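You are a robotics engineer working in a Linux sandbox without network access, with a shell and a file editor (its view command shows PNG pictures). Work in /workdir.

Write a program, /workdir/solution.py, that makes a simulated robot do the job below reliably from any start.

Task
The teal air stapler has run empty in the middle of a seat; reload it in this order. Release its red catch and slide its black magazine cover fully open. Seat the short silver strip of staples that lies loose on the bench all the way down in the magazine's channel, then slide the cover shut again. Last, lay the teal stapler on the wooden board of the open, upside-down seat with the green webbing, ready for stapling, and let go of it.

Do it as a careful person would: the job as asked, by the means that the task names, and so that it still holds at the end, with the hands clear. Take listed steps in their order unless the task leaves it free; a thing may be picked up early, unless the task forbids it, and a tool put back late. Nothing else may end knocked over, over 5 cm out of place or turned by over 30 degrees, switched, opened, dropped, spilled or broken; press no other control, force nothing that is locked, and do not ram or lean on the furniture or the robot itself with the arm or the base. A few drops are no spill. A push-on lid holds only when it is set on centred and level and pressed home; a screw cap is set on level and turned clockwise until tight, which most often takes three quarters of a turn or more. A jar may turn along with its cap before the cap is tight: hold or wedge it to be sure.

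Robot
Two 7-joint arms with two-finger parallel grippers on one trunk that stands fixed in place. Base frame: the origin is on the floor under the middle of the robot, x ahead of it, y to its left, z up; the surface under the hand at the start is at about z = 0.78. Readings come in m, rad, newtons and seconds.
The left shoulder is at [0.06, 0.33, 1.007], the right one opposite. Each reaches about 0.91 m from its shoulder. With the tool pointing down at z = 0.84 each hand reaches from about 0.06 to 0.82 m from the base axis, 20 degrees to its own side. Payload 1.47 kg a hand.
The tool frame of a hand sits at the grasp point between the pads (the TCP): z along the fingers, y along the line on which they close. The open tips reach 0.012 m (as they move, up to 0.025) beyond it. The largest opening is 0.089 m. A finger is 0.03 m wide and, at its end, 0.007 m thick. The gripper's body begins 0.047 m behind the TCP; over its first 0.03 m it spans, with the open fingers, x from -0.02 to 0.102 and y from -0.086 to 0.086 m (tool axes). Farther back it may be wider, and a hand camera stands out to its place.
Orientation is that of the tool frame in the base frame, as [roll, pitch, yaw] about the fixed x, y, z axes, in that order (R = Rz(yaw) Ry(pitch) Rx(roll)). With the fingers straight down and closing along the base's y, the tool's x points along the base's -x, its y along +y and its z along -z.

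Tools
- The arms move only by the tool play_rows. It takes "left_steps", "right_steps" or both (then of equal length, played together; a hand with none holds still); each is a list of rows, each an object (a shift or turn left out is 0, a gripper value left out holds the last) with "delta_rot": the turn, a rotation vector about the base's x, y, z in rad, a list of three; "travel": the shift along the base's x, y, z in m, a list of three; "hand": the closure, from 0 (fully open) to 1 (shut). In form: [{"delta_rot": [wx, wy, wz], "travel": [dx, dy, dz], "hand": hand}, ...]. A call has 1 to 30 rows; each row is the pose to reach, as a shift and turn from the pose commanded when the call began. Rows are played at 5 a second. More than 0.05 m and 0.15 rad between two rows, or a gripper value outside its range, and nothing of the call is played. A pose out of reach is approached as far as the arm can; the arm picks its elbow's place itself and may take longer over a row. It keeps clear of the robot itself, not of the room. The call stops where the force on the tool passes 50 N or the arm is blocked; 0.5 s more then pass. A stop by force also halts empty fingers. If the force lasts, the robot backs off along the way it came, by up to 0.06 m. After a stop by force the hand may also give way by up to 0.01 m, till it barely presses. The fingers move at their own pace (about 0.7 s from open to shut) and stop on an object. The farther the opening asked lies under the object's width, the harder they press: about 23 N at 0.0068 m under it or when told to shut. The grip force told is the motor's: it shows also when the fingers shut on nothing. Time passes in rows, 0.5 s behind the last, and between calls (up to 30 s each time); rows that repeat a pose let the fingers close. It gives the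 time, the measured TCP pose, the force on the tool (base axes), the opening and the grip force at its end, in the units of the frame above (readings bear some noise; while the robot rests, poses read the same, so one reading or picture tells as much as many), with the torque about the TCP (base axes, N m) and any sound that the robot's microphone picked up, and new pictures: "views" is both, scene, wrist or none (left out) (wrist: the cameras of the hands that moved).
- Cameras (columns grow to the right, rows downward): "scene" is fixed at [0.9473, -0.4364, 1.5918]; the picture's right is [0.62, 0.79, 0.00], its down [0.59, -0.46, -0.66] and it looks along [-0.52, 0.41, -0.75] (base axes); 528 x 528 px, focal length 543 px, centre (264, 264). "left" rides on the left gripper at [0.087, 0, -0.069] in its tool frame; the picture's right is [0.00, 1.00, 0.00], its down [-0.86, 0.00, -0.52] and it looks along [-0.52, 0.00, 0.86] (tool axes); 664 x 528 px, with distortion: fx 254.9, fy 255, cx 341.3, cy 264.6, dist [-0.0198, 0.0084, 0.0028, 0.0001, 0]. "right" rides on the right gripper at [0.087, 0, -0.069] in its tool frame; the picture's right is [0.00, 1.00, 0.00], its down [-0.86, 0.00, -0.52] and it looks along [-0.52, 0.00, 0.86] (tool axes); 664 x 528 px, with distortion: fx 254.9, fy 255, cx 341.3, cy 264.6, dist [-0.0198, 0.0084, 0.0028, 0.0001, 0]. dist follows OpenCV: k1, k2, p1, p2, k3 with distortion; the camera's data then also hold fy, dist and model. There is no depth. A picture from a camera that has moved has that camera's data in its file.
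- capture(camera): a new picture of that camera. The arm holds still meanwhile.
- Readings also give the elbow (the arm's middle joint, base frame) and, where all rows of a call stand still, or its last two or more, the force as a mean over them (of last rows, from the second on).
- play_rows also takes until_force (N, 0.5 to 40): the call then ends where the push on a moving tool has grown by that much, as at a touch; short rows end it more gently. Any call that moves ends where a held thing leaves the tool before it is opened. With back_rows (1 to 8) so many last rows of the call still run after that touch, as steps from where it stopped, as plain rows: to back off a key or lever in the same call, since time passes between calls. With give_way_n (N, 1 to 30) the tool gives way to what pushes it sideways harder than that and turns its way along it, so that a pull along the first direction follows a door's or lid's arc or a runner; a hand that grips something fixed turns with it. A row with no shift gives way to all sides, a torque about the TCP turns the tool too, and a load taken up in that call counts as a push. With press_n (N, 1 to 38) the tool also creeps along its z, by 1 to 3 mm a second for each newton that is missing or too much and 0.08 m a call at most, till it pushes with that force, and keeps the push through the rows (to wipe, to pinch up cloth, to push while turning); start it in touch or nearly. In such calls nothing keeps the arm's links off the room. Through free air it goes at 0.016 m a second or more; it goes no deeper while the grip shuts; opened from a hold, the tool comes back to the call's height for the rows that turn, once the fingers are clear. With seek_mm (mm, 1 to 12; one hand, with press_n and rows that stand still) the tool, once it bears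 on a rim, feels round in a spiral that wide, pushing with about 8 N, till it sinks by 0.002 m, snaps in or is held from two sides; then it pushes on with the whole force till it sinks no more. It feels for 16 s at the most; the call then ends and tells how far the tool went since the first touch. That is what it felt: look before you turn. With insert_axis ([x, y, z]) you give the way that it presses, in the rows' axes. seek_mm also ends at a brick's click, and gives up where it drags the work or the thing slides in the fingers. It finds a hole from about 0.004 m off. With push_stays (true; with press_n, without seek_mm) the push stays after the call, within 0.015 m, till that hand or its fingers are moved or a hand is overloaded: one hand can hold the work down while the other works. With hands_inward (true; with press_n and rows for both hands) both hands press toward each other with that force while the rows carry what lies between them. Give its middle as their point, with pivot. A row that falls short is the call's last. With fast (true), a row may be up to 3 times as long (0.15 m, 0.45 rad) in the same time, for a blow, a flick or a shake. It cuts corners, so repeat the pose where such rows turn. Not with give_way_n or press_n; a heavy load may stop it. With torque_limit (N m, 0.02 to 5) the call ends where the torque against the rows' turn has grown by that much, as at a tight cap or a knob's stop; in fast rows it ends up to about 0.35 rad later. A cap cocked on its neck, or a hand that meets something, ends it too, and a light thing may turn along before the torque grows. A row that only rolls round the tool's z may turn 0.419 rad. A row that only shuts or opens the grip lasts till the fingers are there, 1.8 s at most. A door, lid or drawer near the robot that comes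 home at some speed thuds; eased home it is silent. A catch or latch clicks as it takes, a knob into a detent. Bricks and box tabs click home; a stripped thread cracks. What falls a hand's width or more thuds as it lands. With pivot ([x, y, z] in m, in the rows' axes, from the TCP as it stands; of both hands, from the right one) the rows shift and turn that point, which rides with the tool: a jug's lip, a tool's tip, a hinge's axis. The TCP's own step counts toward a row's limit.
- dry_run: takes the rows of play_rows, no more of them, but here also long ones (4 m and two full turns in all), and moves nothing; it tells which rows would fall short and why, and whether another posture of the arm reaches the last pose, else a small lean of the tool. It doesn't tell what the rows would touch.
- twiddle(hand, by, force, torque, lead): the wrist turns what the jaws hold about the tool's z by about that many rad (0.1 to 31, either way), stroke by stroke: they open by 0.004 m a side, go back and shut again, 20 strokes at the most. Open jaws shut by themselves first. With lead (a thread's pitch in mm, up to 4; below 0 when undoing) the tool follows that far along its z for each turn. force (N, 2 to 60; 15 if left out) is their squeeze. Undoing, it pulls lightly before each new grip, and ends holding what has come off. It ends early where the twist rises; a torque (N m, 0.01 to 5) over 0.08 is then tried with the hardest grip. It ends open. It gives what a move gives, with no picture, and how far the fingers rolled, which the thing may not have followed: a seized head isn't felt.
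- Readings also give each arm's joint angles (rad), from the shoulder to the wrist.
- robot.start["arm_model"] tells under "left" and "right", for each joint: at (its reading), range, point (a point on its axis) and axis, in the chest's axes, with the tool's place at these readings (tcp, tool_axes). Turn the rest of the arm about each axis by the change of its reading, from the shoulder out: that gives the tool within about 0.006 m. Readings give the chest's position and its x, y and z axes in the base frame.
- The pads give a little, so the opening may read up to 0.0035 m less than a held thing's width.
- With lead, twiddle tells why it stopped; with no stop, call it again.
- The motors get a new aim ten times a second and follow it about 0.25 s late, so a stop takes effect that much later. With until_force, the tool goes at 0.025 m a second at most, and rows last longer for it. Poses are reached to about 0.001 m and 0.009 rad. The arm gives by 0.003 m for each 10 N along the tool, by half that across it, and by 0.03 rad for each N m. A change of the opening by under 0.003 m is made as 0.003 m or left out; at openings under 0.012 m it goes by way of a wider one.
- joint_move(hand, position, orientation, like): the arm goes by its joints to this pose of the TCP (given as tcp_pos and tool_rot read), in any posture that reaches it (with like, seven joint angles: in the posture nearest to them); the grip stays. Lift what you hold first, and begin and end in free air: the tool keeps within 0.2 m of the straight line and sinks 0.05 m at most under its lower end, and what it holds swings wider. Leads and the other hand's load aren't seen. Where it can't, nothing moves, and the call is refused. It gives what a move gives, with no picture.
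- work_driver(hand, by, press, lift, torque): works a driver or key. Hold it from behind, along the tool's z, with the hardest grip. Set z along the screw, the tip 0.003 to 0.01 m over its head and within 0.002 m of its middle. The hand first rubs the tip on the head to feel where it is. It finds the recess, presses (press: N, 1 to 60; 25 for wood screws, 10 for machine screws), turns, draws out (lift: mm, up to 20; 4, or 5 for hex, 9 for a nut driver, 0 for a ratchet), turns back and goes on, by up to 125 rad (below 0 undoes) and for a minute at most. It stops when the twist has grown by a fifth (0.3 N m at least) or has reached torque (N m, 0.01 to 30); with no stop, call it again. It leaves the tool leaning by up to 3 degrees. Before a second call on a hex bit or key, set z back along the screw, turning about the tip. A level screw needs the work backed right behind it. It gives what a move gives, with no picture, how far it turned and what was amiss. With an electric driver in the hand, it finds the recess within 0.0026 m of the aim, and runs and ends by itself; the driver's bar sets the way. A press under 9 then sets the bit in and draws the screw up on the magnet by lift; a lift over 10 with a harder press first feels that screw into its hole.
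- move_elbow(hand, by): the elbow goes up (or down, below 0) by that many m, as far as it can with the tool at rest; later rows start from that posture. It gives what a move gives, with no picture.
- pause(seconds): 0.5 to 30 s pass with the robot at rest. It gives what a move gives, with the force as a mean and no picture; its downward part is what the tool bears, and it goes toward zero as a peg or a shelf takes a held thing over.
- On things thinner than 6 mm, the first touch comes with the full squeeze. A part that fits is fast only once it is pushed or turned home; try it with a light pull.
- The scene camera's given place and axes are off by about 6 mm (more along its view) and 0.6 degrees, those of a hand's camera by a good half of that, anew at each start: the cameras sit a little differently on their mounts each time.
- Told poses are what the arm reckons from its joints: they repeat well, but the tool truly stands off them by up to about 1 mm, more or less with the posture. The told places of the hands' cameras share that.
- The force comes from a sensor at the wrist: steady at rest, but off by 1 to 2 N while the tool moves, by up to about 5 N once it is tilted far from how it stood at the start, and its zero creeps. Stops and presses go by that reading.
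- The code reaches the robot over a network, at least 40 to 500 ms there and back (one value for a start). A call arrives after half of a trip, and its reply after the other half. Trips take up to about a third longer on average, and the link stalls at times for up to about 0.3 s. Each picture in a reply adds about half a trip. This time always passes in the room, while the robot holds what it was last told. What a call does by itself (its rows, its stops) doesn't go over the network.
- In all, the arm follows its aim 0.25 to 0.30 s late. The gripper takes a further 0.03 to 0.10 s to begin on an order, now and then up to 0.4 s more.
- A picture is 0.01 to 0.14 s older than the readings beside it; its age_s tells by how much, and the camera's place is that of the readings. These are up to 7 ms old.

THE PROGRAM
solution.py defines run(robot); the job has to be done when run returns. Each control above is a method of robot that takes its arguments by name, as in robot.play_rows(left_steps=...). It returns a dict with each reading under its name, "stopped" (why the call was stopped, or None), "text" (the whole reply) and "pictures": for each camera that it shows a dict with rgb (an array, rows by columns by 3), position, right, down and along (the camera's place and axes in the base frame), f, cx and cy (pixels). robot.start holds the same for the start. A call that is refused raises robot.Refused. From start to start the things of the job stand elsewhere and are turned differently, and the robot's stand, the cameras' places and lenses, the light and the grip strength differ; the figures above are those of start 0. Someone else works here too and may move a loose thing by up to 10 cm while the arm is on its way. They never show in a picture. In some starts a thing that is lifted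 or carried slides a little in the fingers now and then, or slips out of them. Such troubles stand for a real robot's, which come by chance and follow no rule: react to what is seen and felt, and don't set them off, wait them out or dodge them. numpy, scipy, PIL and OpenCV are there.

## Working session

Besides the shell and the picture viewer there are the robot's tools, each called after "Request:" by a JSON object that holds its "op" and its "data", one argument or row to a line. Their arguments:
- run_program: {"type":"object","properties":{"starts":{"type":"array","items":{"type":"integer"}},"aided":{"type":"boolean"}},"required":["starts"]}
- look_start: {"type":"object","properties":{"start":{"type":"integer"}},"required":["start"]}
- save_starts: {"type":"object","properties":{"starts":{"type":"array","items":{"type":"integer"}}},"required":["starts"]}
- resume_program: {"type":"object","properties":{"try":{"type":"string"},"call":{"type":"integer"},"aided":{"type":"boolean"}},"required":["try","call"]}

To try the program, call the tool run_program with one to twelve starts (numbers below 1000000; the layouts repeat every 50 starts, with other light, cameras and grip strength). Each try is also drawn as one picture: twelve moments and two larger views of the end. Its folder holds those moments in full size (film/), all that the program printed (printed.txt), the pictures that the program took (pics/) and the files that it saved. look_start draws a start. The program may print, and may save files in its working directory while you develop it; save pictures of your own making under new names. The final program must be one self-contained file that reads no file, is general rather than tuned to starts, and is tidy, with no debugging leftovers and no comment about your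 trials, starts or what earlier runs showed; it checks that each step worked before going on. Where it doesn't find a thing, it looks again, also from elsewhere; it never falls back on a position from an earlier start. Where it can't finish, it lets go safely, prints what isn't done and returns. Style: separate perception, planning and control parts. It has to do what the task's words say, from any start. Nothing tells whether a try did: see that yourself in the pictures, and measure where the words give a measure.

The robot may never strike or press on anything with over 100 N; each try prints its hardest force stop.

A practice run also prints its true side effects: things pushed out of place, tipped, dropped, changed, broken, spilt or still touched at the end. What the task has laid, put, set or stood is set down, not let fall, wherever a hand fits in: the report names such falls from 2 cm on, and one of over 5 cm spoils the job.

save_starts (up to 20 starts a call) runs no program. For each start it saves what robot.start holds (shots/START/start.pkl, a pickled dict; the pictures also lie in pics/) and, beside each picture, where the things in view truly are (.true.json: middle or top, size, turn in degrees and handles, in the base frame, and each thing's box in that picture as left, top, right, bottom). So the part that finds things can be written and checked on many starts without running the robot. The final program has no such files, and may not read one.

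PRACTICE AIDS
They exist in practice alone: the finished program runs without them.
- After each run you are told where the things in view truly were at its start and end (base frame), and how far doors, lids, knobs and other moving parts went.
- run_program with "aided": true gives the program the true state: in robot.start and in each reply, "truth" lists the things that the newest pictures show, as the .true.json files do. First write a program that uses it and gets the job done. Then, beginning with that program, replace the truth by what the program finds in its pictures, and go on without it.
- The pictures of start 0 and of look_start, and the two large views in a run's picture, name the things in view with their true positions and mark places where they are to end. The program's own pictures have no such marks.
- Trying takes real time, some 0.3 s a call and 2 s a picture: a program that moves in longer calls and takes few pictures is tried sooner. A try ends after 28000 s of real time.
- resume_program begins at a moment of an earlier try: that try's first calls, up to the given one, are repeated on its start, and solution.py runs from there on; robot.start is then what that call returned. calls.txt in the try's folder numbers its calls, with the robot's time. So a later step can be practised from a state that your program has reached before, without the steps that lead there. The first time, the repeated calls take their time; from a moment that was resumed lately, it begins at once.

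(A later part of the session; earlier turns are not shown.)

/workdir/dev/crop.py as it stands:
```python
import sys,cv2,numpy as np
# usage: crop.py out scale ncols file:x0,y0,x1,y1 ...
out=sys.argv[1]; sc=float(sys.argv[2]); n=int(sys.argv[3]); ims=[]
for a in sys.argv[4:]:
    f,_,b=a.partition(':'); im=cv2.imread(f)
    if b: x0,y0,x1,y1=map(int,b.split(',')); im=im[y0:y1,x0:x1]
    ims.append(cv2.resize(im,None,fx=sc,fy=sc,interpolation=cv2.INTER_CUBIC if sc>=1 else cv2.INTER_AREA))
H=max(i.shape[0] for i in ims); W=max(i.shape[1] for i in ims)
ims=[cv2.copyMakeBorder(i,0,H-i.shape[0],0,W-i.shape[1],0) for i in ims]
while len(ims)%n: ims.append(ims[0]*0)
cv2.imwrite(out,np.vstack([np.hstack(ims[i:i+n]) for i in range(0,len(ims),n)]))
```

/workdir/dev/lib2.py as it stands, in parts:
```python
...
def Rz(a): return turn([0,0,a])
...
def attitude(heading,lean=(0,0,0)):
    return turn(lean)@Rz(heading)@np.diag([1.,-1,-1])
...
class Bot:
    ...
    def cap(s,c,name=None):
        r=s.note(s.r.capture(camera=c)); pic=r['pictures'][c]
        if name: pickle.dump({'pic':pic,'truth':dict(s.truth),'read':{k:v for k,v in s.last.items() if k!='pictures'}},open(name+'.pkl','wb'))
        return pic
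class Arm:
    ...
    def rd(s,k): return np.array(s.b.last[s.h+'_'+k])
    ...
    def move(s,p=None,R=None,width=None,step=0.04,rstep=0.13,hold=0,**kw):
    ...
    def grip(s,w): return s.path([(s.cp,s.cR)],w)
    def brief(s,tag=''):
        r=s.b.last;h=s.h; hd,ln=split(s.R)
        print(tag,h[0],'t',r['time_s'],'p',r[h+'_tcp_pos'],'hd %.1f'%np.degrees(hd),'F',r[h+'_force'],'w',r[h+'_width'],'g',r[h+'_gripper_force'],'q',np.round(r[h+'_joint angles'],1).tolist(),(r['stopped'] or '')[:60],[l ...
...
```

```bash
cd /workdir; d=$(ls -d runs/* | tail -1); cut -c1-200 $d/printed.txt | head -32; ls $d/pics | grep png | xargs
```

```text
   catch 0.01 [0.47, -0.25, 0.816] cover 0.095 [0.453, -0.183, 0.803] -90.0 0 [0.502, -0.125, 0.803] [0.503, -0.121, 0.797]
 l t 139.4 p [0.4478, -0.0778, 0.9201] hd 90.0 F [0.3, 0.4, -0.1] w 0.0 g 18.3 q [0.2, 0.5, 0.8, 1.7, -0.3, 1.1, 2.6]  
 l t 142.7 p [0.4472, -0.0777, 0.8503] hd 89.8 F [0.1, 0.3, 0.7] w 0.0 g 18.6 q [0.2, 0.6, 0.7, 1.8, -0.4, 1.0, 2.7] stopped in row 5 (left hand): the force on the tool changed  
   catch 0.01 [0.47, -0.25, 0.815] cover 0.095 [0.453, -0.183, 0.803] -90.0 0 [0.502, -0.125, 0.803] [0.503, -0.121, 0.797]
 l t 145.4 p [0.4474, -0.0778, 0.8503] hd 89.9 F [-2.6, 4.3, 9.5] w 0.0 g 16.8 q [0.2, 0.6, 0.7, 1.8, -0.4, 1.0, 2.7]  
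   catch 0.01 [0.47, -0.25, 0.815] cover 0.095 [0.453, -0.183, 0.803] -90.0 0 [0.502, -0.125, 0.803] [0.503, -0.121, 0.797]
 r t 153.8 p [0.5036, -0.3181, 0.8413] hd -90.1 F [-0.4, 0.4, 0.7] w 0.02 g 23.5 q [0.0, 0.1, 0.0, 2.3, 0.0, 0.7, 1.6]  
 r t 157.4 p [0.5037, -0.2632, 0.8412] hd -90.1 F [0.8, 2.3, 0.3] w 0.02 g 22.1 q [0.1, 0.1, 0.1, 2.3, -0.0, 0.7, 1.7] stopped in row 14 (right hand): the force on the tool change 
   catch 0.01 [0.47, -0.25, 0.815] cover 0.0412 [0.453, -0.183, 0.803] -90.0 0 [0.503, -0.125, 0.803] [0.504, -0.121, 0.797]
   catch 0.01 [0.465, -0.251, 0.815] cover 0.0414 [0.45, -0.183, 0.803] -91.0 0 [0.501, -0.127, 0.803] [0.502, -0.123, 0.797]
   catch 0.01 [0.465, -0.251, 0.815] cover 0.0414 [0.45, -0.183, 0.803] -91.0 0 [0.501, -0.127, 0.803] [0.502, -0.123, 0.797]
 r t 164.9 p [0.4664, -0.2495, 0.8701] hd 0.1 F [0.2, -0.1, 0.0] w 0.0344 g 0.0 q [0.1, -0.0, 0.1, 2.4, 0.0, 0.8, 0.2]  ['taken']
 r t 168.9 p [0.4706, -0.2496, 0.8424] hd 0.0 F [0.2, 0.2, 0.2] w 0.0344 g 0.0 q [0.1, 0.0, 0.1, 2.4, 0.0, 0.7, 0.2]  
 r t 170.2 p [0.471, -0.2489, 0.843] hd -0.1 F [0.5, 0.8, 0.5] w 0.0173 g 23.0 q [0.1, 0.0, 0.1, 2.4, 0.0, 0.7, 0.2]  
 r t 172.6 p [0.4806, -0.2496, 0.843] hd 0.3 F [0.6, -0.2, 0.1] w 0.0167 g 23.3 q [0.1, 0.1, 0.1, 2.4, -0.0, 0.7, 0.2] stopped in row 7 (right hand): the force on the tool changed 
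   catch 0.0077 [0.474, -0.251, 0.815] cover 0.0419 [0.454, -0.184, 0.803] -89.0 0 [0.504, -0.126, 0.803] [0.504, -0.122, 0.797]
   catch 0.0078 [0.474, -0.251, 0.815] cover 0.0419 [0.454, -0.184, 0.803] -89.0 0 [0.504, -0.126, 0.803] [0.504, -0.122, 0.797]
 l t 179.9 p [0.4476, -0.0772, 0.8843] hd 89.9 F [0.3, -0.1, -0.2] w 0.0 g 18.5 q [0.2, 0.5, 0.7, 1.8, -0.4, 1.0, 2.6]  
   catch 0.0078 [0.474, -0.251, 0.816] cover 0.0419 [0.454, -0.184, 0.803] -89.0 0 [0.504, -0.126, 0.803] [0.504, -0.122, 0.797]
 l t 187.0 p [0.4363, -0.1843, 0.8107] hd 89.8 F [0.3, 0.1, 0.3] w 0.0553 g 0.0 q [0.5, 0.8, 0.6, 1.4, -0.5, 1.0, 2.8]  
 l t 188.5 p [0.4341, -0.1858, 0.811] hd 89.9 F [-3.2, 1.0, 3.0] w 0.0373 g 22.7 q [0.5, 0.8, 0.6, 1.4, -0.5, 1.0, 2.8]  
 l t 192.0 p [0.4354, -0.1847, 0.8597] hd 89.9 F [0.4, 1.0, -7.5] w 0.0373 g 23.2 q [0.5, 0.8, 0.7, 1.4, -0.5, 1.1, 2.8]  
[ 0.    0.11 -0.17]
   catch 0.0078 [0.477, -0.243, 0.881] cover 0.0418 [0.457, -0.185, 0.846] -90.0 21 [0.51, -0.103, 0.814] [0.508, -0.13, 0.818]
   catch 0.0078 [0.476, -0.252, 0.816] cover 0.0418 [0.457, -0.185, 0.803] -90.0 0 [0.508, -0.096, 0.803] [0.508, -0.123, 0.797]
 l t 204.3 p [0.4387, -0.2001, 0.81] hd 90.2 F [0.1, 0.1, 0.4] w 0.0544 g 0.1 q [0.5, 0.9, 0.6, 1.3, -0.5, 1.1, 2.8]  
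 l t 206.4 p [0.4371, -0.2012, 0.8106] hd 90.1 F [-3.0, 0.0, 1.4] w 0.0376 g 22.9 q [0.5, 0.9, 0.6, 1.3, -0.5, 1.1, 2.8]  
 l t 210.0 p [0.4388, -0.2004, 0.86] hd 89.9 F [-0.1, 0.3, -6.4] w 0.0376 g 23.0 q [0.5, 0.8, 0.6, 1.3, -0.5, 1.2, 2.8]  
[ 0.03  0.11 -0.13]
   catch 0.0078 [0.48, -0.246, 0.874] cover 0.0418 [0.46, -0.186, 0.842] -90.0 19 [0.512, -0.103, 0.812] [0.511, -0.13, 0.815]
   catch 0.0078 [0.479, -0.252, 0.816] cover 0.0418 [0.46, -0.185, 0.803] -91.0 0 [0.512, -0.097, 0.803] [0.512, -0.124, 0.797]
 l t 222.2 p [0.4416, -0.2137, 0.8103] hd 90.2 F [0.2, -0.1, 0.6] w 0.0553 g 0.0 q [0.6, 0.9, 0.6, 1.2, -0.5, 1.1, 2.8]  
088_left.png 089_scene.png 090_left.png 095_left.png 099_right.png 104_right.png 107_right.png 109_right.png 115_right.png 119_right.png 122_left.png 128_left.png 133_left.png 139_left.png 143_left.png 149_left.png 151_left.png 154_left.png 155_scene.png 160_left.png 162_left.png 164_left.png 165_scene.png 167_scene.png
```

```bash
cd /workdir; cat > dev/e7.py <<'E'
def run(robot):
    b=Bot(robot); T=b.truth; L=b.left; Rr=b.right
    def frame():
        a=T['air stapler']; c=np.array(a['centre'])*[1,1,0]
        yaw=np.radians(a['yaw']); S=Rz(yaw)
        return yaw,(lambda x,y,z: c+S@np.array([x,y,z]))
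    def st(h='right'):
        b.cap(h); print('   ',Rr.rd('force'),Rr.rd('torque'),'catch',T['teal stapler catch']['centre'],T['air stapler']['centre'],T['air stapler']['yaw'],T['air stapler']['tilt'],T['teal stapler magazine']['top'],T['stapler trigger']['now'])
    L.move([0.42,0.25,1.1])
    A=Rr
    for x in (-0.018,-0.026,-0.034):
        yaw,W=frame(); R=attitude(yaw)
        A.move(W(x,-0.018,0.87),R,width=0.047)
        A.move(W(x,-0.018,0.815),step=0.005,until_force=4); A.brief(); st()
        A.grip(0); A.brief()
        A.move(W(x,-0.018,0.86),step=0.005,hold=3); st()
        A.move(W(x,-0.018,0.96),step=0.01,hold=3); st(); b.cap('scene')
        A.move(W(x,-0.018,0.815),step=0.005); A.grip(0.047); A.move(W(x,-0.018,0.87)); st()
    # probe heights
    yaw,W=frame(); R=attitude(yaw)
    for name,x,y in (('trigger',-0.04,0.02),('handle',-0.04,-0.018),('handle',0.025,-0.018)):
        A.move(W(x,y,0.87),R,width=0)
        A.move(W(x,y,0.81),step=0.003,until_force=2); A.brief(name)
        A.move(W(x,y,0.87))
E
cat dev/lib2.py dev/e7.py > solution.py
```

```text
(no output)
```

Request:
{"op": "run_program", "data": {
  "starts": [12],
  "aided": true
}}

```text
start 12: the program ran to its end; ended at 81 s after 49 calls; force stops 3, the hardest at 60 N; side effects: none; picture: runs/009_start12/film.png
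truly, at the start (base frame, m): magazine cover middle [0.556, -0.294, 0.813], slid to 0.0 (shut 0.0, open 0.095); staple strip middle [0.66, -0.34, 0.783], turned -28.0 degrees; teal stapler magazine top [0.57, -0.243, 0.797], turned -106.0 degrees; air stapler middle [0.504, -0.289, 0.803], turned -106.0 degrees; board of the open seat top [0.574, 0.308, 0.85], turned -121.0 degrees; teal stapler catch middle [0.512, -0.361, 0.816], slid to -0.0 (shut 0.0, open 0.01); loose thread middle [0.469, 0.045, 0.781]; loose thread middle [0.578, 0.0, 0.781]; stapler trigger middle [0.532, -0.245, 0.803], turned to -0.0 degrees (shut 0.0, open 17.0); seat cover edge middle [0.569, 0.31, 0.841], its own corners [[0.505, 0.628, 0.882], [0.251, 0.213, 0.882], [0.64, 0.012, 0.885], [0.869, 0.388, 0.886]], 36% lying open; open seat middle [0.572, 0.305, 0.817], turned -121.0 degrees; loose thread middle [0.731, -0.463, 0.781]
truly, at the end (base frame, m): magazine cover middle [0.564, -0.303, 0.813], slid to 0.0005 (shut 0.0, open 0.095); staple strip middle [0.66, -0.34, 0.783], turned -28.0 degrees; teal stapler magazine top [0.578, -0.251, 0.797], turned -105.0 degrees; air stapler middle [0.513, -0.298, 0.803], turned -105.0 degrees; board of the open seat top [0.574, 0.308, 0.85], turned -121.0 degrees; teal stapler catch middle [0.522, -0.37, 0.816], slid to 0.0 (shut 0.0, open 0.01); stapler trigger middle [0.54, -0.254, 0.803], turned to -0.0 degrees (shut 0.0, open 17.0); loose thread middle [0.731, -0.463, 0.781]; seat cover edge middle [0.569, 0.31, 0.841], its own corners [[0.505, 0.628, 0.882], [0.251, 0.213, 0.882], [0.64, 0.012, 0.885], [0.869, 0.388, 0.886]], 36% lying open; seat wadding middle [0.379, 0.421, 0.841], its own corners [[0.455, 0.57, 0.852], [0.281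, 0.3, 0.854], [0.281, 0.243, 0.829], [0.492, 0.589, 0.829]], 86% lying open; loose thread middle [0.789, -0.247, 0.781]; open seat middle [0.572, 0.305, 0.817], turned -121.0 degrees; flat screwdriver middle [0.767, -0.374, 0.791], turned 132.0 degrees; loose thread middle [0.578, 0.0, 0.781]; air hose middle [0.384, -0.387, 0.544]; loose thread middle [0.469, 0.045, 0.781]
truly, parts that move: magazine cover slides from 0 (shut) to 95 (open) mm: 0 at the start, 0 to 0.5 on the way, 0.5 at the end; teal stapler catch slides from 0 (shut) to 10 (open) mm: -0 at the start, -0 to -0 on the way, 0 at the end; stapler trigger turns from 0 (shut) to 17 (open) degrees: -0 at the start, -0 to -0 on the way, -0 at the end
.797] -0.0
 r t 30.6 p [0.4984, -0.2664, 0.8325] hd -105.2 F [-1.1, 0.1, 2.6] w 0.0471 g 0.1 q [-0.8, 0.2, 0.9, 2.3, -0.3, 0.7, 2.2] stopped in row 11 (right hand): the force on the tool change ['stops so far: 1, the hardest at 60 N']
    [-1.1  0.1  2.6] [-0.01 -0.08  0.01] catch [0.518, -0.368, 0.816] [0.508, -0.297, 0.803] -105.0 0 [0.573, -0.25, 0.797] -0.0
 r t 31.9 p [0.4957, -0.2652, 0.834] hd -104.9 F [-6.5, 1.0, 9.6] w 0.0329 g 20.8 q [-0.8, 0.2, 0.9, 2.3, -0.2, 0.7, 2.2]  ['stops so far: 1, the hardest at 60 N']
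    [-0.1  0.4 -0.1] [-0.06  0.    0.  ] catch [0.521, -0.369, 0.816] [0.511, -0.298, 0.803] -104.0 0 [0.576, -0.25, 0.797] -0.0
    [-0.1  0.2 -0.4] [-0.02 -0.01  0.01] catch [0.521, -0.369, 0.816] [0.511, -0.298, 0.803] -104.0 0 [0.576, -0.25, 0.797] -0.0
    [-0.1  0.  -0.2] [-0.01 -0.01  0.01] catch [0.521, -0.369, 0.816] [0.511, -0.298, 0.803] -104.0 0 [0.576, -0.25, 0.797] -0.0
 r t 50.2 p [0.5018, -0.2602, 0.8326] hd -104.1 F [-1.1, 0.0, 1.8] w 0.0468 g 0.0 q [-0.7, 0.2, 0.9, 2.3, -0.2, 0.7, 2.2] stopped in row 10 (right hand): the force on the tool change ['stops so far: 2, the hardest at 60 N']
    [-1.1  0.   1.8] [-0.01 -0.01  0.02] catch [0.521, -0.369, 0.816] [0.511, -0.298, 0.803] -104.0 0 [0.576, -0.25, 0.797] -0.0
 r t 51.5 p [0.4993, -0.2592, 0.8342] hd -104.2 F [-6.5, 1.0, 7.1] w 0.0325 g 21.1 q [-0.7, 0.2, 0.9, 2.3, -0.2, 0.7, 2.2]  ['stops so far: 2, the hardest at 60 N']
    [ 0.1  0.2 -0.1] [-0.02  0.02  0.01] catch [0.522, -0.37, 0.816] [0.513, -0.298, 0.803] -105.0 0 [0.578, -0.251, 0.797] -0.0
    [-0.1  0.4 -0.1] [-0.05 -0.01  0.01] catch [0.522, -0.37, 0.816] [0.513, -0.298, 0.803] -105.0 0 [0.578, -0.251, 0.797] -0.0
    [ 0.1 -0.1 -0.1] [0.03 0.01 0.02] catch [0.522, -0.37, 0.816] [0.513, -0.298, 0.803] -105.0 0 [0.578, -0.251, 0.797] -0.0
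trigger r t 71.0 p [0.5426, -0.2648, 0.8343] hd -105.0 F [0.2, 0.3, 0.4] w 0.0 g 17.1 q [-0.6, 0.3, 0.8, 2.1, -0.3, 0.8, 2.2] stopped in row 14 (right hand): the force on the tool change ['stops so far: 3, the hardest at 60 N']
handle r t 75.6 p [0.5065, -0.2541, 0.8455] hd -105.0 F [-0.2, 0.0, 1.1] w 0.0 g 16.9 q [-0.7, 0.2, 0.8, 2.3, -0.2, 0.8, 2.2] stopped in row 10 (right hand): the force on the tool change ['stops so far: 3, the hardest at 60 N']
handle r t 80.2 p [0.4888, -0.3178, 0.8462] hd -104.9 F [0.1, 0.6, 0.9] w 0.0 g 17.1 q [-0.8, 0.1, 0.8, 2.4, -0.1, 0.7, 1.9] stopped in row 10 (right hand): the force on the tool change ['stops so far: 3, the hardest at 60 N']
```

```bash
cd /workdir; d=$(ls -d runs/* | tail -1); cut -c1-200 $d/printed.txt | head -32; ls $d/pics | grep png | xargs
```

```text
 r t 8.8 p [0.4914, -0.2672, 0.8151] hd -106.2 F [0.0, 0.1, -0.2] w 0.0471 g 0.1 q [-0.8, 0.2, 0.9, 2.4, -0.3, 0.7, 2.2]  
    [ 0.   0.1 -0.2] [-0.01  0.    0.01] catch [0.512, -0.361, 0.816] [0.504, -0.289, 0.803] -106.0 0 [0.57, -0.243, 0.797] -0.0
 r t 10.1 p [0.4902, -0.2665, 0.8147] hd -106.1 F [-3.6, 1.2, 1.2] w 0.0369 g 20.9 q [-0.8, 0.2, 0.9, 2.3, -0.3, 0.7, 2.2]  
    [-0.1  0.2  0.1] [-0.03  0.    0.01] catch [0.518, -0.368, 0.816] [0.508, -0.297, 0.803] -105.0 0 [0.573, -0.25, 0.797] -0.0
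    [ 0.   0.  -0.1] [ 0.   -0.01  0.  ] catch [0.518, -0.368, 0.816] [0.508, -0.297, 0.803] -105.0 0 [0.573, -0.25, 0.797] -0.0
    [ 0.   0.1 -0.5] [-0.01  0.    0.01] catch [0.518, -0.368, 0.816] [0.508, -0.297, 0.803] -105.0 0 [0.573, -0.25, 0.797] -0.0
 r t 30.6 p [0.4984, -0.2664, 0.8325] hd -105.2 F [-1.1, 0.1, 2.6] w 0.0471 g 0.1 q [-0.8, 0.2, 0.9, 2.3, -0.3, 0.7, 2.2] stopped in row 11 (right hand): the force on the tool change ['stops so far: 1
    [-1.1  0.1  2.6] [-0.01 -0.08  0.01] catch [0.518, -0.368, 0.816] [0.508, -0.297, 0.803] -105.0 0 [0.573, -0.25, 0.797] -0.0
 r t 31.9 p [0.4957, -0.2652, 0.834] hd -104.9 F [-6.5, 1.0, 9.6] w 0.0329 g 20.8 q [-0.8, 0.2, 0.9, 2.3, -0.2, 0.7, 2.2]  ['stops so far: 1, the hardest at 60 N']
    [-0.1  0.4 -0.1] [-0.06  0.    0.  ] catch [0.521, -0.369, 0.816] [0.511, -0.298, 0.803] -104.0 0 [0.576, -0.25, 0.797] -0.0
    [-0.1  0.2 -0.4] [-0.02 -0.01  0.01] catch [0.521, -0.369, 0.816] [0.511, -0.298, 0.803] -104.0 0 [0.576, -0.25, 0.797] -0.0
    [-0.1  0.  -0.2] [-0.01 -0.01  0.01] catch [0.521, -0.369, 0.816] [0.511, -0.298, 0.803] -104.0 0 [0.576, -0.25, 0.797] -0.0
 r t 50.2 p [0.5018, -0.2602, 0.8326] hd -104.1 F [-1.1, 0.0, 1.8] w 0.0468 g 0.0 q [-0.7, 0.2, 0.9, 2.3, -0.2, 0.7, 2.2] stopped in row 10 (right hand): the force on the tool change ['stops so far: 2
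    [-1.1  0.   1.8] [-0.01 -0.01  0.02] catch [0.521, -0.369, 0.816] [0.511, -0.298, 0.803] -104.0 0 [0.576, -0.25, 0.797] -0.0
 r t 51.5 p [0.4993, -0.2592, 0.8342] hd -104.2 F [-6.5, 1.0, 7.1] w 0.0325 g 21.1 q [-0.7, 0.2, 0.9, 2.3, -0.2, 0.7, 2.2]  ['stops so far: 2, the hardest at 60 N']
    [ 0.1  0.2 -0.1] [-0.02  0.02  0.01] catch [0.522, -0.37, 0.816] [0.513, -0.298, 0.803] -105.0 0 [0.578, -0.251, 0.797] -0.0
    [-0.1  0.4 -0.1] [-0.05 -0.01  0.01] catch [0.522, -0.37, 0.816] [0.513, -0.298, 0.803] -105.0 0 [0.578, -0.251, 0.797] -0.0
    [ 0.1 -0.1 -0.1] [0.03 0.01 0.02] catch [0.522, -0.37, 0.816] [0.513, -0.298, 0.803] -105.0 0 [0.578, -0.251, 0.797] -0.0
trigger r t 71.0 p [0.5426, -0.2648, 0.8343] hd -105.0 F [0.2, 0.3, 0.4] w 0.0 g 17.1 q [-0.6, 0.3, 0.8, 2.1, -0.3, 0.8, 2.2] stopped in row 14 (right hand): the force on the tool change ['stops so fa
handle r t 75.6 p [0.5065, -0.2541, 0.8455] hd -105.0 F [-0.2, 0.0, 1.1] w 0.0 g 16.9 q [-0.7, 0.2, 0.8, 2.3, -0.2, 0.8, 2.2] stopped in row 10 (right hand): the force on the tool change ['stops so fa
handle r t 80.2 p [0.4888, -0.3178, 0.8462] hd -104.9 F [0.1, 0.6, 0.9] w 0.0 g 17.1 q [-0.8, 0.1, 0.8, 2.4, -0.1, 0.7, 1.9] stopped in row 10 (right hand): the force on the tool change ['stops so far
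000_left.png 000_right.png 000_scene.png 005_right.png 009_right.png 011_right.png 012_scene.png 017_right.png 021_right.png 024_right.png 027_right.png 028_scene.png 033_right.png 037_right.png 040_right.png 043_right.png 044_scene.png 049_right.png
```

```bash
cd /workdir; P=runs/009_start12/pics; python3 dev/crop.py dev/m.png 1.2 3 $P/005_right.png:120,100,560,480 $P/009_right.png:120,100,560,480 $P/011_right.png:120,100,560,480 runs/008_start0/pics/128_left.png:120,100,560,480 runs/008_start0/pics/149_left.png:120,100,560,480 runs/008_start0/pics/151_left.png:120,100,560,480; head -12 runs/009_start12/calls.txt
```

```text
1 2.2 s play_rows
2 5.7 s play_rows
3 8.8 s play_rows
4 9.0 s capture
5 10.1 s play_rows
6 12.6 s play_rows
7 12.8 s capture
8 16.4 s play_rows
9 16.5 s capture
10 16.7 s capture
11 23.3 s play_rows
12 25.8 s play_rows
```

View /workdir/dev/m.png

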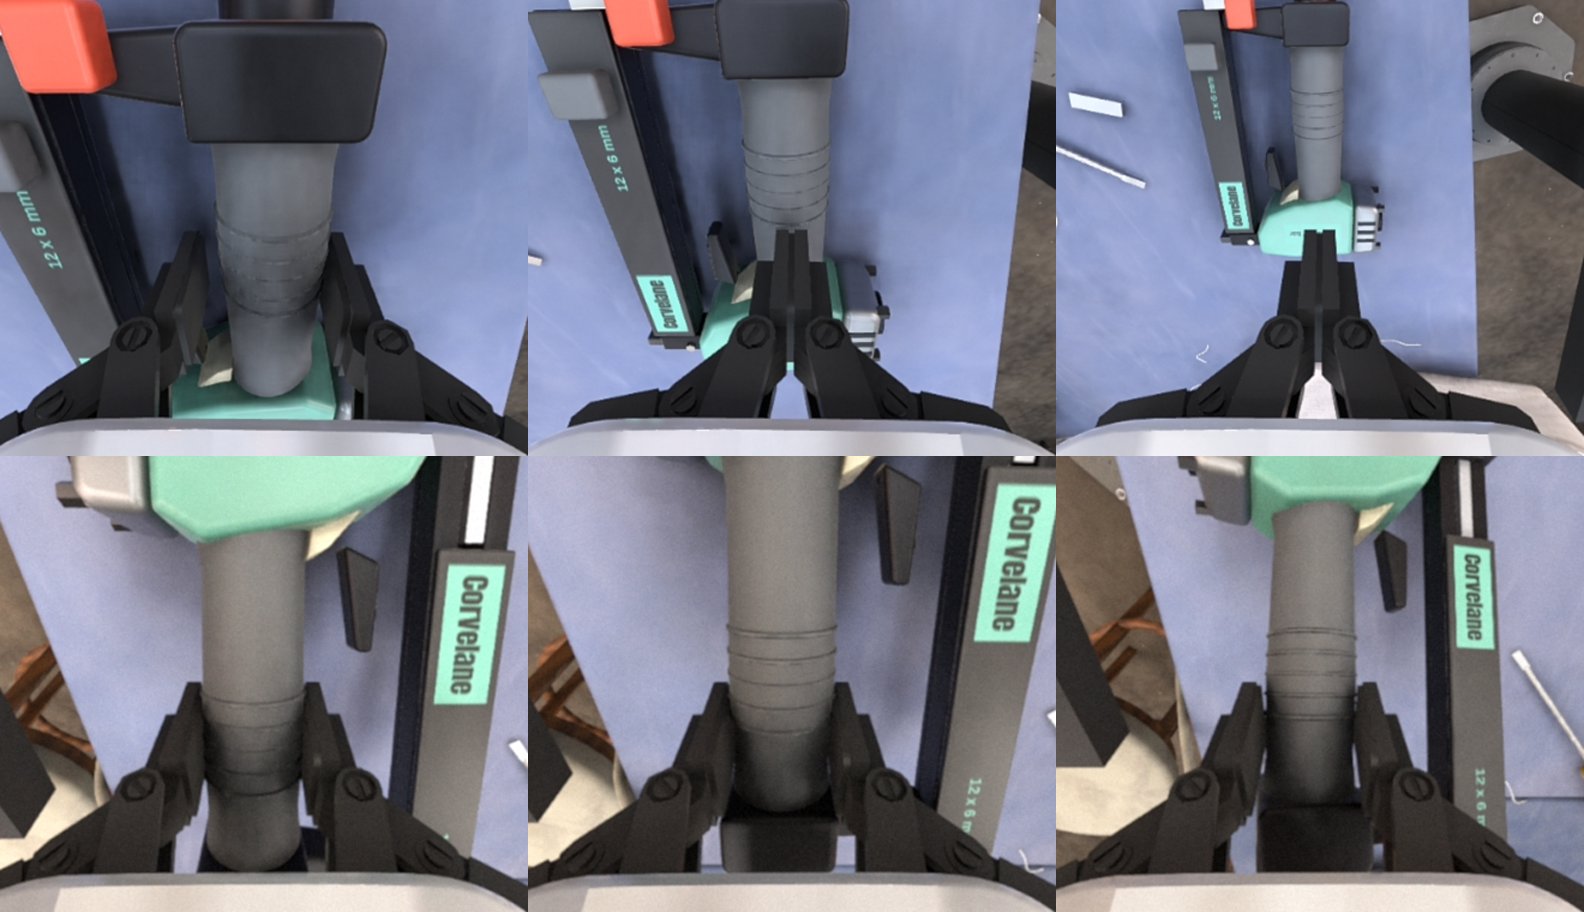

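```bash
cd /workdir; cat > dev/e7.py <<'E'
def run(robot):
    b=Bot(robot); T=b.truth; L=b.left; Rr=b.right
    def frame():
        a=T['air stapler']; c=np.array(a['centre'])*[1,1,0]
        yaw=np.radians(a['yaw']); S=Rz(yaw)
        return yaw,(lambda x,y,z: c+S@np.array([x,y,z]))
    def st(tag=''):
        s=b.last['stopped']; b.cap('right'); c=T['teal stapler catch']['centre']; m=T['teal stapler magazine']['top']
        print('   ',tag,Rr.p,Rr.rd('width'),Rr.rd('gripper_force'),'F',Rr.rd('force'),'T(tool)',np.round(Rr.rd('torque')@Rr.R,2),'rel',np.round((T['air stapler']['centre']-Rr.p)@Rr.R*1000),'tilt',T['air stapler']['tilt'],'tail-head dz',round(c[2]-m[2]-0.019,3),T['stapler trigger']['now'],s)
    L.move([0.42,0.25,1.1])
    A=Rr
    for x in (-0.018,-0.026,-0.034):
        yaw,W=frame(); R=attitude(yaw); y=-0.021
        A.move(W(x,y,0.87),R,width=0.047)
        A.move(W(x,y,0.809),step=0.005,until_force=4); st('x=%g'%x)
        A.grip(0); st('grip')
        for z in (0.82,0.85,0.90,0.95):
            A.move(W(x,y,z),step=0.006,hold=2); st()
            if A.rd('width')<0.02: break
        else:
            A.move(W(x,y,0.81),step=0.005,until_force=12)
        A.grip(0.047); A.move(W(x,y,0.87)); st('end')
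E
cat dev/lib2.py dev/e7.py > solution.py
```

```text
(no output)
```

Request:
{"op": "run_program", "data": {
  "starts": [12,17],
  "aided": true
}}

```text
start 12: the program ran to its end; ended at 70 s after 49 calls; force stops 0; side effects: none; picture: runs/010_start12/film.png
truly, at the start (base frame, m): magazine cover middle [0.556, -0.294, 0.813], slid to 0.0 (shut 0.0, open 0.095); staple strip middle [0.66, -0.34, 0.783], turned -28.0 degrees; teal stapler magazine top [0.57, -0.243, 0.797], turned -106.0 degrees; air stapler middle [0.504, -0.289, 0.803], turned -106.0 degrees; board of the open seat top [0.574, 0.308, 0.85], turned -121.0 degrees; teal stapler catch middle [0.512, -0.361, 0.816], slid to -0.0 (shut 0.0, open 0.01); loose thread middle [0.469, 0.045, 0.781]; loose thread middle [0.578, 0.0, 0.781]; stapler trigger middle [0.532, -0.245, 0.803], turned to -0.0 degrees (shut 0.0, open 17.0); seat cover edge middle [0.569, 0.31, 0.841], its own corners [[0.505, 0.628, 0.882], [0.251, 0.213, 0.882], [0.64, 0.012, 0.885], [0.869, 0.388, 0.886]], 36% lying open; open seat middle [0.572, 0.305, 0.817], turned -121.0 degrees; loose thread middle [0.731, -0.463, 0.781]
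truly, at the end (base frame, m): magazine cover middle [0.536, -0.326, 0.813], slid to 0.0005 (shut 0.0, open 0.095); staple strip middle [0.66, -0.34, 0.783], turned -28.0 degrees; teal stapler magazine top [0.553, -0.276, 0.797], turned -109.0 degrees; air stapler middle [0.485, -0.319, 0.803], turned -109.0 degrees; board of the open seat top [0.574, 0.308, 0.85], turned -121.0 degrees; stapler trigger middle [0.515, -0.277, 0.803], turned to -0.0 degrees (shut 0.0, open 17.0); teal stapler catch middle [0.489, -0.391, 0.816], slid to 0.0 (shut 0.0, open 0.01); loose thread middle [0.578, 0.0, 0.781]; seat cover edge middle [0.569, 0.31, 0.841], its own corners [[0.505, 0.628, 0.882], [0.251, 0.213, 0.882], [0.64, 0.012, 0.885], [0.869, 0.388, 0.886]], 36% lying open; loose thread middle [0.469, 0.045, 0.781]; seat wadding middle [0.379, 0.421, 0.841], its own corners [[0.455, 0.57, 0.852], [0.281, 0.3, 0.854], [0.281, 0.243, 0.829], [0.492, 0.589, 0.829]], 86% lying open; loose thread middle [0.789, -0.247, 0.781]; open seat middle [0.572, 0.305, 0.817], turned -121.0 degrees; loose thread middle [0.731, -0.463, 0.781]; flat screwdriver middle [0.767, -0.374, 0.791], turned 132.0 degrees; loose thread middle [0.847, -0.219, 0.781]
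truly, parts that move: magazine cover slides from 0 (shut) to 95 (open) mm: 0 at the start, 0 to 0.5 on the way, 0.5 at the end; teal stapler catch slides from 0 (shut) to 10 (open) mm: -0 at the start, -0 to -0 on the way, 0 at the end; stapler trigger turns from 0 (shut) to 17 (open) degrees: -0 at the start, -0 to -0 on the way, -0 at the end
 dz 0.073 -0.0 None
    end [ 0.4889 -0.2657  0.8695] 0.0468 0.2 F [0.5 0.2 0.1] T(tool) [-0.05  0.06 -0.01] rel [ 20. -19.  66.] tilt 0 tail-head dz -0.0 -0.0 None
    x=-0.026 [ 0.4893 -0.2607  0.8239] 0.0468 0.0 F [-0.7 -1.5  1.8] T(tool) [0.03 0.06 0.05] rel [ 25. -20.  21.] tilt 0 tail-head dz -0.0 -0.0 stopped in row 12 (right hand): the force on the tool changed by as much as was asked; the commanded pose now lies on the row's line, as far along as the tool got
    grip [ 0.4882 -0.2594  0.8242] 0.0369 20.8 F [1.3 0.3 0. ] T(tool) [ 0.03 -0.05  0.09] rel [ 25. -21.  21.] tilt 0 tail-head dz -0.0 -0.0 None
     [ 0.4881 -0.2592  0.8241] 0.0369 20.8 F [-4.4 -2.5 10.6] T(tool) [-0.16  0.3  -0.07] rel [ 25. -21.  21.] tilt 0 tail-head dz -0.0 -0.0 None
     [ 0.4871 -0.2583  0.8507] 0.0369 20.8 F [-0.6  0.2 -7.5] T(tool) [-0.1  -0.1  -0.04] rel [ 25. -22.  20.] tilt 13 tail-head dz 0.028 -0.0 None
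     [ 0.4871 -0.2582  0.8996] 0.0363 20.6 F [ 0.1  0.2 -9.6] T(tool) [-0.13  0.01 -0.  ] rel [ 24. -22.  18.] tilt 43 tail-head dz 0.083 -0.0 None
     [ 0.4879 -0.2583  0.9498] 0.0363 20.5 F [ 0.   0.3 -9.6] T(tool) [-0.1   0.01  0.01] rel [ 24. -22.  17.] tilt 43 tail-head dz 0.083 -0.0 None
    end [ 0.4887 -0.2592  0.8711] 0.0471 0.1 F [ 0.   0.4 -0.1] T(tool) [ 0.    0.05 -0.01] rel [ 25. -19.  68.] tilt 0 tail-head dz -0.0 -0.0 None
    x=-0.034 [ 0.49   -0.2497  0.8257] 0.0471 0.0 F [-0.8  0.3  1.1] T(tool) [ 0.06  0.   -0.01] rel [ 34. -21.  23.] tilt 0 tail-head dz -0.0 -0.0 stopped in row 12 (right hand): the force on the tool changed by as much as was asked; the commanded pose now lies on the row's line, as far along as the tool got
    grip [ 0.4895 -0.249   0.8263] 0.0363 21.0 F [-2.   0.1  3.7] T(tool) [ 0.1   0.09 -0.01] rel [ 35. -21.  23.] tilt 0 tail-head dz -0.0 -0.0 None
     [ 0.4896 -0.2488  0.8262] 0.0363 20.5 F [-6.6 -1.1 15.9] T(tool) [-0.04  0.37 -0.01] rel [ 35. -21.  24.] tilt 0 tail-head dz -0.0 -0.0 None
     [ 0.4889 -0.2492  0.8501] 0.036 19.7 F [-0.2  0.2 -8.1] T(tool) [-0.06 -0.12 -0.01] rel [ 35. -22.  22.] tilt 12 tail-head dz 0.026 -0.0 None
     [ 0.4896 -0.2489  0.9007] 0.0 15.3 F [0.1 0.3 0.1] T(tool) [-0.    0.03 -0.01] rel [ 69. -14.  98.] tilt 0 tail-head dz -0.0 -0.0 stopped in row 11 (right hand): the held thing left the tool; the commanded pose is now the measured one
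    end [ 0.4891 -0.2497  0.8691] 0.0471 0.0 F [ 0.   0.3 -0.1] T(tool) [-0.    0.03 -0.01] rel [ 68. -14.  66.] tilt 0 tail-head dz -0.0 -0.0 None

start 17: the program ran to its end; ended at 71 s after 47 calls; force stops 0; side effects: none; picture: runs/010_start17/film.png
truly, at the start (base frame, m): magazine cover middle [0.558, -0.27, 0.813], slid to 0.0 (shut 0.0, open 0.095); staple strip middle [0.66, -0.34, 0.783], turned -28.0 degrees; teal stapler magazine top [0.554, -0.217, 0.797], turned -85.0 degrees; air stapler middle [0.508, -0.283, 0.803], turned -85.0 degrees; board of the open seat top [0.574, 0.308, 0.85], turned -121.0 degrees; loose thread middle [0.469, 0.045, 0.781]; teal stapler catch middle [0.541, -0.348, 0.816], slid to -0.0 (shut 0.0, open 0.01); loose thread middle [0.578, 0.0, 0.781]; stapler trigger middle [0.52, -0.233, 0.803], turned to -0.0 degrees (shut 0.0, open 17.0); seat cover edge middle [0.569, 0.31, 0.841], its own corners [[0.505, 0.628, 0.882], [0.251, 0.213, 0.882], [0.64, 0.012, 0.885], [0.869, 0.388, 0.886]], 36% lying open; open seat middle [0.572, 0.305, 0.817], turned -121.0 degrees; loose thread middle [0.731, -0.463, 0.781]; loose thread middle [0.799, 0.095, 0.781]; flat screwdriver middle [0.767, -0.374, 0.791], turned 132.0 degrees; seat wadding middle [0.379, 0.421, 0.841], its own corners [[0.455, 0.57, 0.852], [0.281, 0.3, 0.854], [0.281, 0.243, 0.829], [0.493, 0.589, 0.829]], 86% lying open; seat standing on its edge middle [0.651, -0.832, 1.022], turned -57.0 degrees
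truly, at the end (base frame, m): magazine cover middle [0.554, -0.271, 0.813], slid to 0.0 (shut 0.0, open 0.095); staple strip middle [0.66, -0.34, 0.783], turned -28.0 degrees; teal stapler magazine top [0.549, -0.219, 0.797], turned -85.0 degrees; air stapler middle [0.504, -0.285, 0.803], turned -85.0 degrees; board of the open seat top [0.574, 0.308, 0.85], turned -121.0 degrees; stapler trigger middle [0.515, -0.234, 0.803], turned to -0.0 degrees (shut 0.0, open 17.0); teal stapler catch middle [0.537, -0.349, 0.816], slid to 0.0 (shut 0.0, open 0.01); loose thread middle [0.578, 0.0, 0.781]; seat cover edge middle [0.569, 0.31, 0.841], its own corners [[0.505, 0.628, 0.882], [0.251, 0.213, 0.882], [0.64, 0.012, 0.885], [0.869, 0.388, 0.886]], 36% lying open; seat wadding middle [0.379, 0.421, 0.841], its own corners [[0.455, 0.57, 0.852], [0.281, 0.3, 0.854], [0.281, 0.243, 0.829], [0.493, 0.589, 0.829]], 86% lying open; loose thread middle [0.469, 0.045, 0.781]; open seat middle [0.572, 0.305, 0.817], turned -121.0 degrees; loose thread middle [0.731, -0.463, 0.781]; air hose middle [0.382, -0.397, 0.566]; flat screwdriver middle [0.767, -0.374, 0.791], turned 132.0 degrees; loose thread middle [0.739, 0.0, 0.781]
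truly, parts that move: magazine cover slides from 0 (shut) to 95 (open) mm: 0 at the start, 0 to 0 on the way, 0 at the end; teal stapler catch slides from 0 (shut) to 10 (open) mm: -0 at the start, -0 to -0 on the way, 0 at the end; stapler trigger turns from 0 (shut) to 17 (open) degrees: -0 at the start, -0 to -0 on the way, -0 at the end
ail-head dz 0.072 -0.0 None
     [ 0.4847 -0.2673  0.9497] 0.0364 22.8 F [-0.1  0.1 -9.8] T(tool) [-0.1   0.05  0.02] rel [ 18. -22.   4.] tilt 36 tail-head dz 0.072 -0.0 None
    end [ 0.4862 -0.2663  0.8702] 0.0468 0.0 F [ 0.4 -0.2 -0.3] T(tool) [-0.07 -0.04  0.01] rel [ 19. -18.  67.] tilt 0 tail-head dz -0.0 -0.0 None
    x=-0.026 [ 0.4839 -0.2586  0.8253] 0.0468 0.1 F [-0.7  0.2  0.9] T(tool) [ 0.04  0.02 -0.01] rel [ 27. -20.  23.] tilt 0 tail-head dz -0.0 -0.0 stopped in row 12 (right hand): the force on the tool changed by as much as was asked; the commanded pose now lies on the row's line, as far along as the tool got
    grip [ 0.4829 -0.2598  0.8259] 0.0368 22.8 F [-2.3 -0.2  1.1] T(tool) [0.13 0.07 0.05] rel [ 26. -22.  23.] tilt 0 tail-head dz -0.0 -0.0 None
     [ 0.4829 -0.2597  0.8258] 0.0368 23.2 F [-9.3 -0.6 16.9] T(tool) [-0.13  0.08  0.03] rel [ 26. -22.  23.] tilt 0 tail-head dz -0.0 -0.0 None
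     [ 0.4821 -0.2611  0.8498] 0.0364 23.1 F [-1.   0.  -8.3] T(tool) [-0.13 -0.08  0.06] rel [ 27. -22.  22.] tilt 12 tail-head dz 0.026 -0.0 None
     [ 0.4826 -0.2612  0.8997] 0.036 23.0 F [ 0.2  0.4 -8.2] T(tool) [-0.06 -0.16  0.03] rel [ 26. -22.  18.] tilt 42 tail-head dz 0.082 -0.0 None
     [ 0.4825 -0.2607  0.9494] 0.036 22.7 F [-0.2 -0.2 -9.6] T(tool) [-0.08 -0.09  0.02] rel [ 25. -22.  18.] tilt 44 tail-head dz 0.085 -0.0 None
    end [ 0.4835 -0.26    0.8704] 0.0472 0.0 F [-0.2  0.2 -0.1] T(tool) [0.01 0.03 0.  ] rel [ 26. -20.  68.] tilt 0 tail-head dz -0.0 -0.0 None
    x=-0.034 [ 0.4832 -0.2527  0.8255] 0.0472 0.0 F [-0.3  0.1  0.5] T(tool) [0.02 0.   0.  ] rel [ 34. -20.  23.] tilt 0 tail-head dz -0.0 -0.0 stopped in row 12 (right hand): the force on the tool changed by as much as was asked; the commanded pose now lies on the row's line, as far along as the tool got
    grip [ 0.4828 -0.2539  0.8266] 0.0364 23.3 F [-2.  -1.   3.1] T(tool) [0.22 0.01 0.1 ] rel [ 32. -22.  24.] tilt 0 tail-head dz -0.0 -0.0 None
     [ 0.4827 -0.2538  0.8265] 0.0364 22.9 F [-4.5 -1.1 14.5] T(tool) [0.06 0.14 0.05] rel [ 32. -22.  24.] tilt 0 tail-head dz -0.0 -0.0 None
     [ 0.4818 -0.2532  0.8498] 0.0 17.0 F [-0.4  0.  -0.2] T(tool) [ 0.06 -0.   -0.01] rel [ 33. -20.  47.] tilt 0 tail-head dz -0.0 -0.0 stopped in row 7 (right hand): the held thing left the tool; the commanded pose is now the measured one
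    end [ 0.4825 -0.2535  0.8701] 0.0472 0.1 F [-0.2  0.1  0.4] T(tool) [0.04 0.03 0.  ] rel [ 33. -19.  67.] tilt 0 tail-head dz -0.0 -0.0 None
```

```bash
cd /workdir; for d in $(ls -d runs/* | tail -2); do echo $d; cut -c1-230 $d/printed.txt ; done
```

```text
runs/010_start12
    x=-0.018 [ 0.4887 -0.2655  0.809 ] 0.0471 0.0 F [-0.1  0.2  0.1] T(tool) [ 0.02  0.02 -0.01] rel [ 18. -21.   6.] tilt 0 tail-head dz -0.0 -0.0 None
    grip [ 0.4883 -0.2655  0.8093] 0.0363 20.9 F [1.4 0.4 0. ] T(tool) [-0.06 -0.08  0.11] rel [ 18. -22.   6.] tilt 0 tail-head dz -0.0 -0.0 None
     [ 0.4884 -0.2656  0.82  ] 0.0363 21.1 F [-1.3  0.2 -7. ] T(tool) [-0.07 -0.07 -0.03] rel [ 18. -21.   6.] tilt 5 tail-head dz 0.011 -0.0 None
     [ 0.4885 -0.2659  0.8501] 0.0363 21.3 F [ 0.2 -0.6 -7.3] T(tool) [-0.05 -0.06  0.04] rel [ 18. -21.   5.] tilt 20 tail-head dz 0.042 -0.0 None
     [ 0.488  -0.2658  0.8997] 0.0363 20.8 F [ 0.1  0.2 -9.6] T(tool) [-0.13  0.09 -0.01] rel [ 18. -22.   6.] tilt 36 tail-head dz 0.073 -0.0 None
     [ 0.4884 -0.2657  0.9498] 0.0363 20.9 F [ 0.1  0.2 -9.5] T(tool) [-0.13  0.06 -0.01] rel [ 18. -21.   6.] tilt 36 tail-head dz 0.073 -0.0 None
    end [ 0.4889 -0.2657  0.8695] 0.0468 0.2 F [0.5 0.2 0.1] T(tool) [-0.05  0.06 -0.01] rel [ 20. -19.  66.] tilt 0 tail-head dz -0.0 -0.0 None
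    x=-0.026 [ 0.4893 -0.2607  0.8239] 0.0468 0.0 F [-0.7 -1.5  1.8] T(tool) [0.03 0.06 0.05] rel [ 25. -20.  21.] tilt 0 tail-head dz -0.0 -0.0 stopped in row 12 (right hand): the force on the tool changed by as much as was asked
    grip [ 0.4882 -0.2594  0.8242] 0.0369 20.8 F [1.3 0.3 0. ] T(tool) [ 0.03 -0.05  0.09] rel [ 25. -21.  21.] tilt 0 tail-head dz -0.0 -0.0 None
     [ 0.4881 -0.2592  0.8241] 0.0369 20.8 F [-4.4 -2.5 10.6] T(tool) [-0.16  0.3  -0.07] rel [ 25. -21.  21.] tilt 0 tail-head dz -0.0 -0.0 None
     [ 0.4871 -0.2583  0.8507] 0.0369 20.8 F [-0.6  0.2 -7.5] T(tool) [-0.1  -0.1  -0.04] rel [ 25. -22.  20.] tilt 13 tail-head dz 0.028 -0.0 None
     [ 0.4871 -0.2582  0.8996] 0.0363 20.6 F [ 0.1  0.2 -9.6] T(tool) [-0.13  0.01 -0.  ] rel [ 24. -22.  18.] tilt 43 tail-head dz 0.083 -0.0 None
     [ 0.4879 -0.2583  0.9498] 0.0363 20.5 F [ 0.   0.3 -9.6] T(tool) [-0.1   0.01  0.01] rel [ 24. -22.  17.] tilt 43 tail-head dz 0.083 -0.0 None
    end [ 0.4887 -0.2592  0.8711] 0.0471 0.1 F [ 0.   0.4 -0.1] T(tool) [ 0.    0.05 -0.01] rel [ 25. -19.  68.] tilt 0 tail-head dz -0.0 -0.0 None
    x=-0.034 [ 0.49   -0.2497  0.8257] 0.0471 0.0 F [-0.8  0.3  1.1] T(tool) [ 0.06  0.   -0.01] rel [ 34. -21.  23.] tilt 0 tail-head dz -0.0 -0.0 stopped in row 12 (right hand): the force on the tool changed by as much as was as
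    grip [ 0.4895 -0.249   0.8263] 0.0363 21.0 F [-2.   0.1  3.7] T(tool) [ 0.1   0.09 -0.01] rel [ 35. -21.  23.] tilt 0 tail-head dz -0.0 -0.0 None
     [ 0.4896 -0.2488  0.8262] 0.0363 20.5 F [-6.6 -1.1 15.9] T(tool) [-0.04  0.37 -0.01] rel [ 35. -21.  24.] tilt 0 tail-head dz -0.0 -0.0 None
     [ 0.4889 -0.2492  0.8501] 0.036 19.7 F [-0.2  0.2 -8.1] T(tool) [-0.06 -0.12 -0.01] rel [ 35. -22.  22.] tilt 12 tail-head dz 0.026 -0.0 None
     [ 0.4896 -0.2489  0.9007] 0.0 15.3 F [0.1 0.3 0.1] T(tool) [-0.    0.03 -0.01] rel [ 69. -14.  98.] tilt 0 tail-head dz -0.0 -0.0 stopped in row 11 (right hand): the held thing left the tool; the commanded pose is now the mea
    end [ 0.4891 -0.2497  0.8691] 0.0471 0.0 F [ 0.   0.3 -0.1] T(tool) [-0.    0.03 -0.01] rel [ 68. -14.  66.] tilt 0 tail-head dz -0.0 -0.0 None
runs/010_start17
    x=-0.018 [ 0.4856 -0.2669  0.8092] 0.0472 0.1 F [-0.3  0.   0. ] T(tool) [ 0.05  0.   -0.01] rel [ 18. -21.   6.] tilt 0 tail-head dz -0.0 -0.0 None
    grip [ 0.4849 -0.2669  0.8087] 0.0364 22.9 F [-4.4 -1.1  3.9] T(tool) [0.16 0.13 0.01] rel [ 19. -22.   6.] tilt 0 tail-head dz -0.0 -0.0 None
     [ 0.4853 -0.2666  0.8201] 0.0364 22.9 F [-1.4  0.6 -7.4] T(tool) [-0.05 -0.1   0.04] rel [ 18. -22.   5.] tilt 5 tail-head dz 0.011 -0.0 None
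     [ 0.4852 -0.2669  0.8501] 0.0364 22.9 F [ 0.3  0.2 -8.4] T(tool) [-0.1  -0.1   0.07] rel [ 18. -22.   5.] tilt 20 tail-head dz 0.043 -0.0 None
     [ 0.4847 -0.2666  0.8998] 0.0364 22.7 F [-0.3  0.  -9.4] T(tool) [-0.09  0.04  0.03] rel [ 18. -22.   4.] tilt 36 tail-head dz 0.072 -0.0 None
     [ 0.4847 -0.2673  0.9497] 0.0364 22.8 F [-0.1  0.1 -9.8] T(tool) [-0.1   0.05  0.02] rel [ 18. -22.   4.] tilt 36 tail-head dz 0.072 -0.0 None
    end [ 0.4862 -0.2663  0.8702] 0.0468 0.0 F [ 0.4 -0.2 -0.3] T(tool) [-0.07 -0.04  0.01] rel [ 19. -18.  67.] tilt 0 tail-head dz -0.0 -0.0 None
    x=-0.026 [ 0.4839 -0.2586  0.8253] 0.0468 0.1 F [-0.7  0.2  0.9] T(tool) [ 0.04  0.02 -0.01] rel [ 27. -20.  23.] tilt 0 tail-head dz -0.0 -0.0 stopped in row 12 (right hand): the force on the tool changed by as much as was as
    grip [ 0.4829 -0.2598  0.8259] 0.0368 22.8 F [-2.3 -0.2  1.1] T(tool) [0.13 0.07 0.05] rel [ 26. -22.  23.] tilt 0 tail-head dz -0.0 -0.0 None
     [ 0.4829 -0.2597  0.8258] 0.0368 23.2 F [-9.3 -0.6 16.9] T(tool) [-0.13  0.08  0.03] rel [ 26. -22.  23.] tilt 0 tail-head dz -0.0 -0.0 None
     [ 0.4821 -0.2611  0.8498] 0.0364 23.1 F [-1.   0.  -8.3] T(tool) [-0.13 -0.08  0.06] rel [ 27. -22.  22.] tilt 12 tail-head dz 0.026 -0.0 None
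     [ 0.4826 -0.2612  0.8997] 0.036 23.0 F [ 0.2  0.4 -8.2] T(tool) [-0.06 -0.16  0.03] rel [ 26. -22.  18.] tilt 42 tail-head dz 0.082 -0.0 None
     [ 0.4825 -0.2607  0.9494] 0.036 22.7 F [-0.2 -0.2 -9.6] T(tool) [-0.08 -0.09  0.02] rel [ 25. -22.  18.] tilt 44 tail-head dz 0.085 -0.0 None
    end [ 0.4835 -0.26    0.8704] 0.0472 0.0 F [-0.2  0.2 -0.1] T(tool) [0.01 0.03 0.  ] rel [ 26. -20.  68.] tilt 0 tail-head dz -0.0 -0.0 None
    x=-0.034 [ 0.4832 -0.2527  0.8255] 0.0472 0.0 F [-0.3  0.1  0.5] T(tool) [0.02 0.   0.  ] rel [ 34. -20.  23.] tilt 0 tail-head dz -0.0 -0.0 stopped in row 12 (right hand): the force on the tool changed by as much as was asked
    grip [ 0.4828 -0.2539  0.8266] 0.0364 23.3 F [-2.  -1.   3.1] T(tool) [0.22 0.01 0.1 ] rel [ 32. -22.  24.] tilt 0 tail-head dz -0.0 -0.0 None
     [ 0.4827 -0.2538  0.8265] 0.0364 22.9 F [-4.5 -1.1 14.5] T(tool) [0.06 0.14 0.05] rel [ 32. -22.  24.] tilt 0 tail-head dz -0.0 -0.0 None
     [ 0.4818 -0.2532  0.8498] 0.0 17.0 F [-0.4  0.  -0.2] T(tool) [ 0.06 -0.   -0.01] rel [ 33. -20.  47.] tilt 0 tail-head dz -0.0 -0.0 stopped in row 7 (right hand): the held thing left the tool; the commanded pose is now the m
    end [ 0.4825 -0.2535  0.8701] 0.0472 0.1 F [-0.2  0.1  0.4] T(tool) [0.04 0.03 0.  ] rel [ 33. -19.  67.] tilt 0 tail-head dz -0.0 -0.0 None
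```

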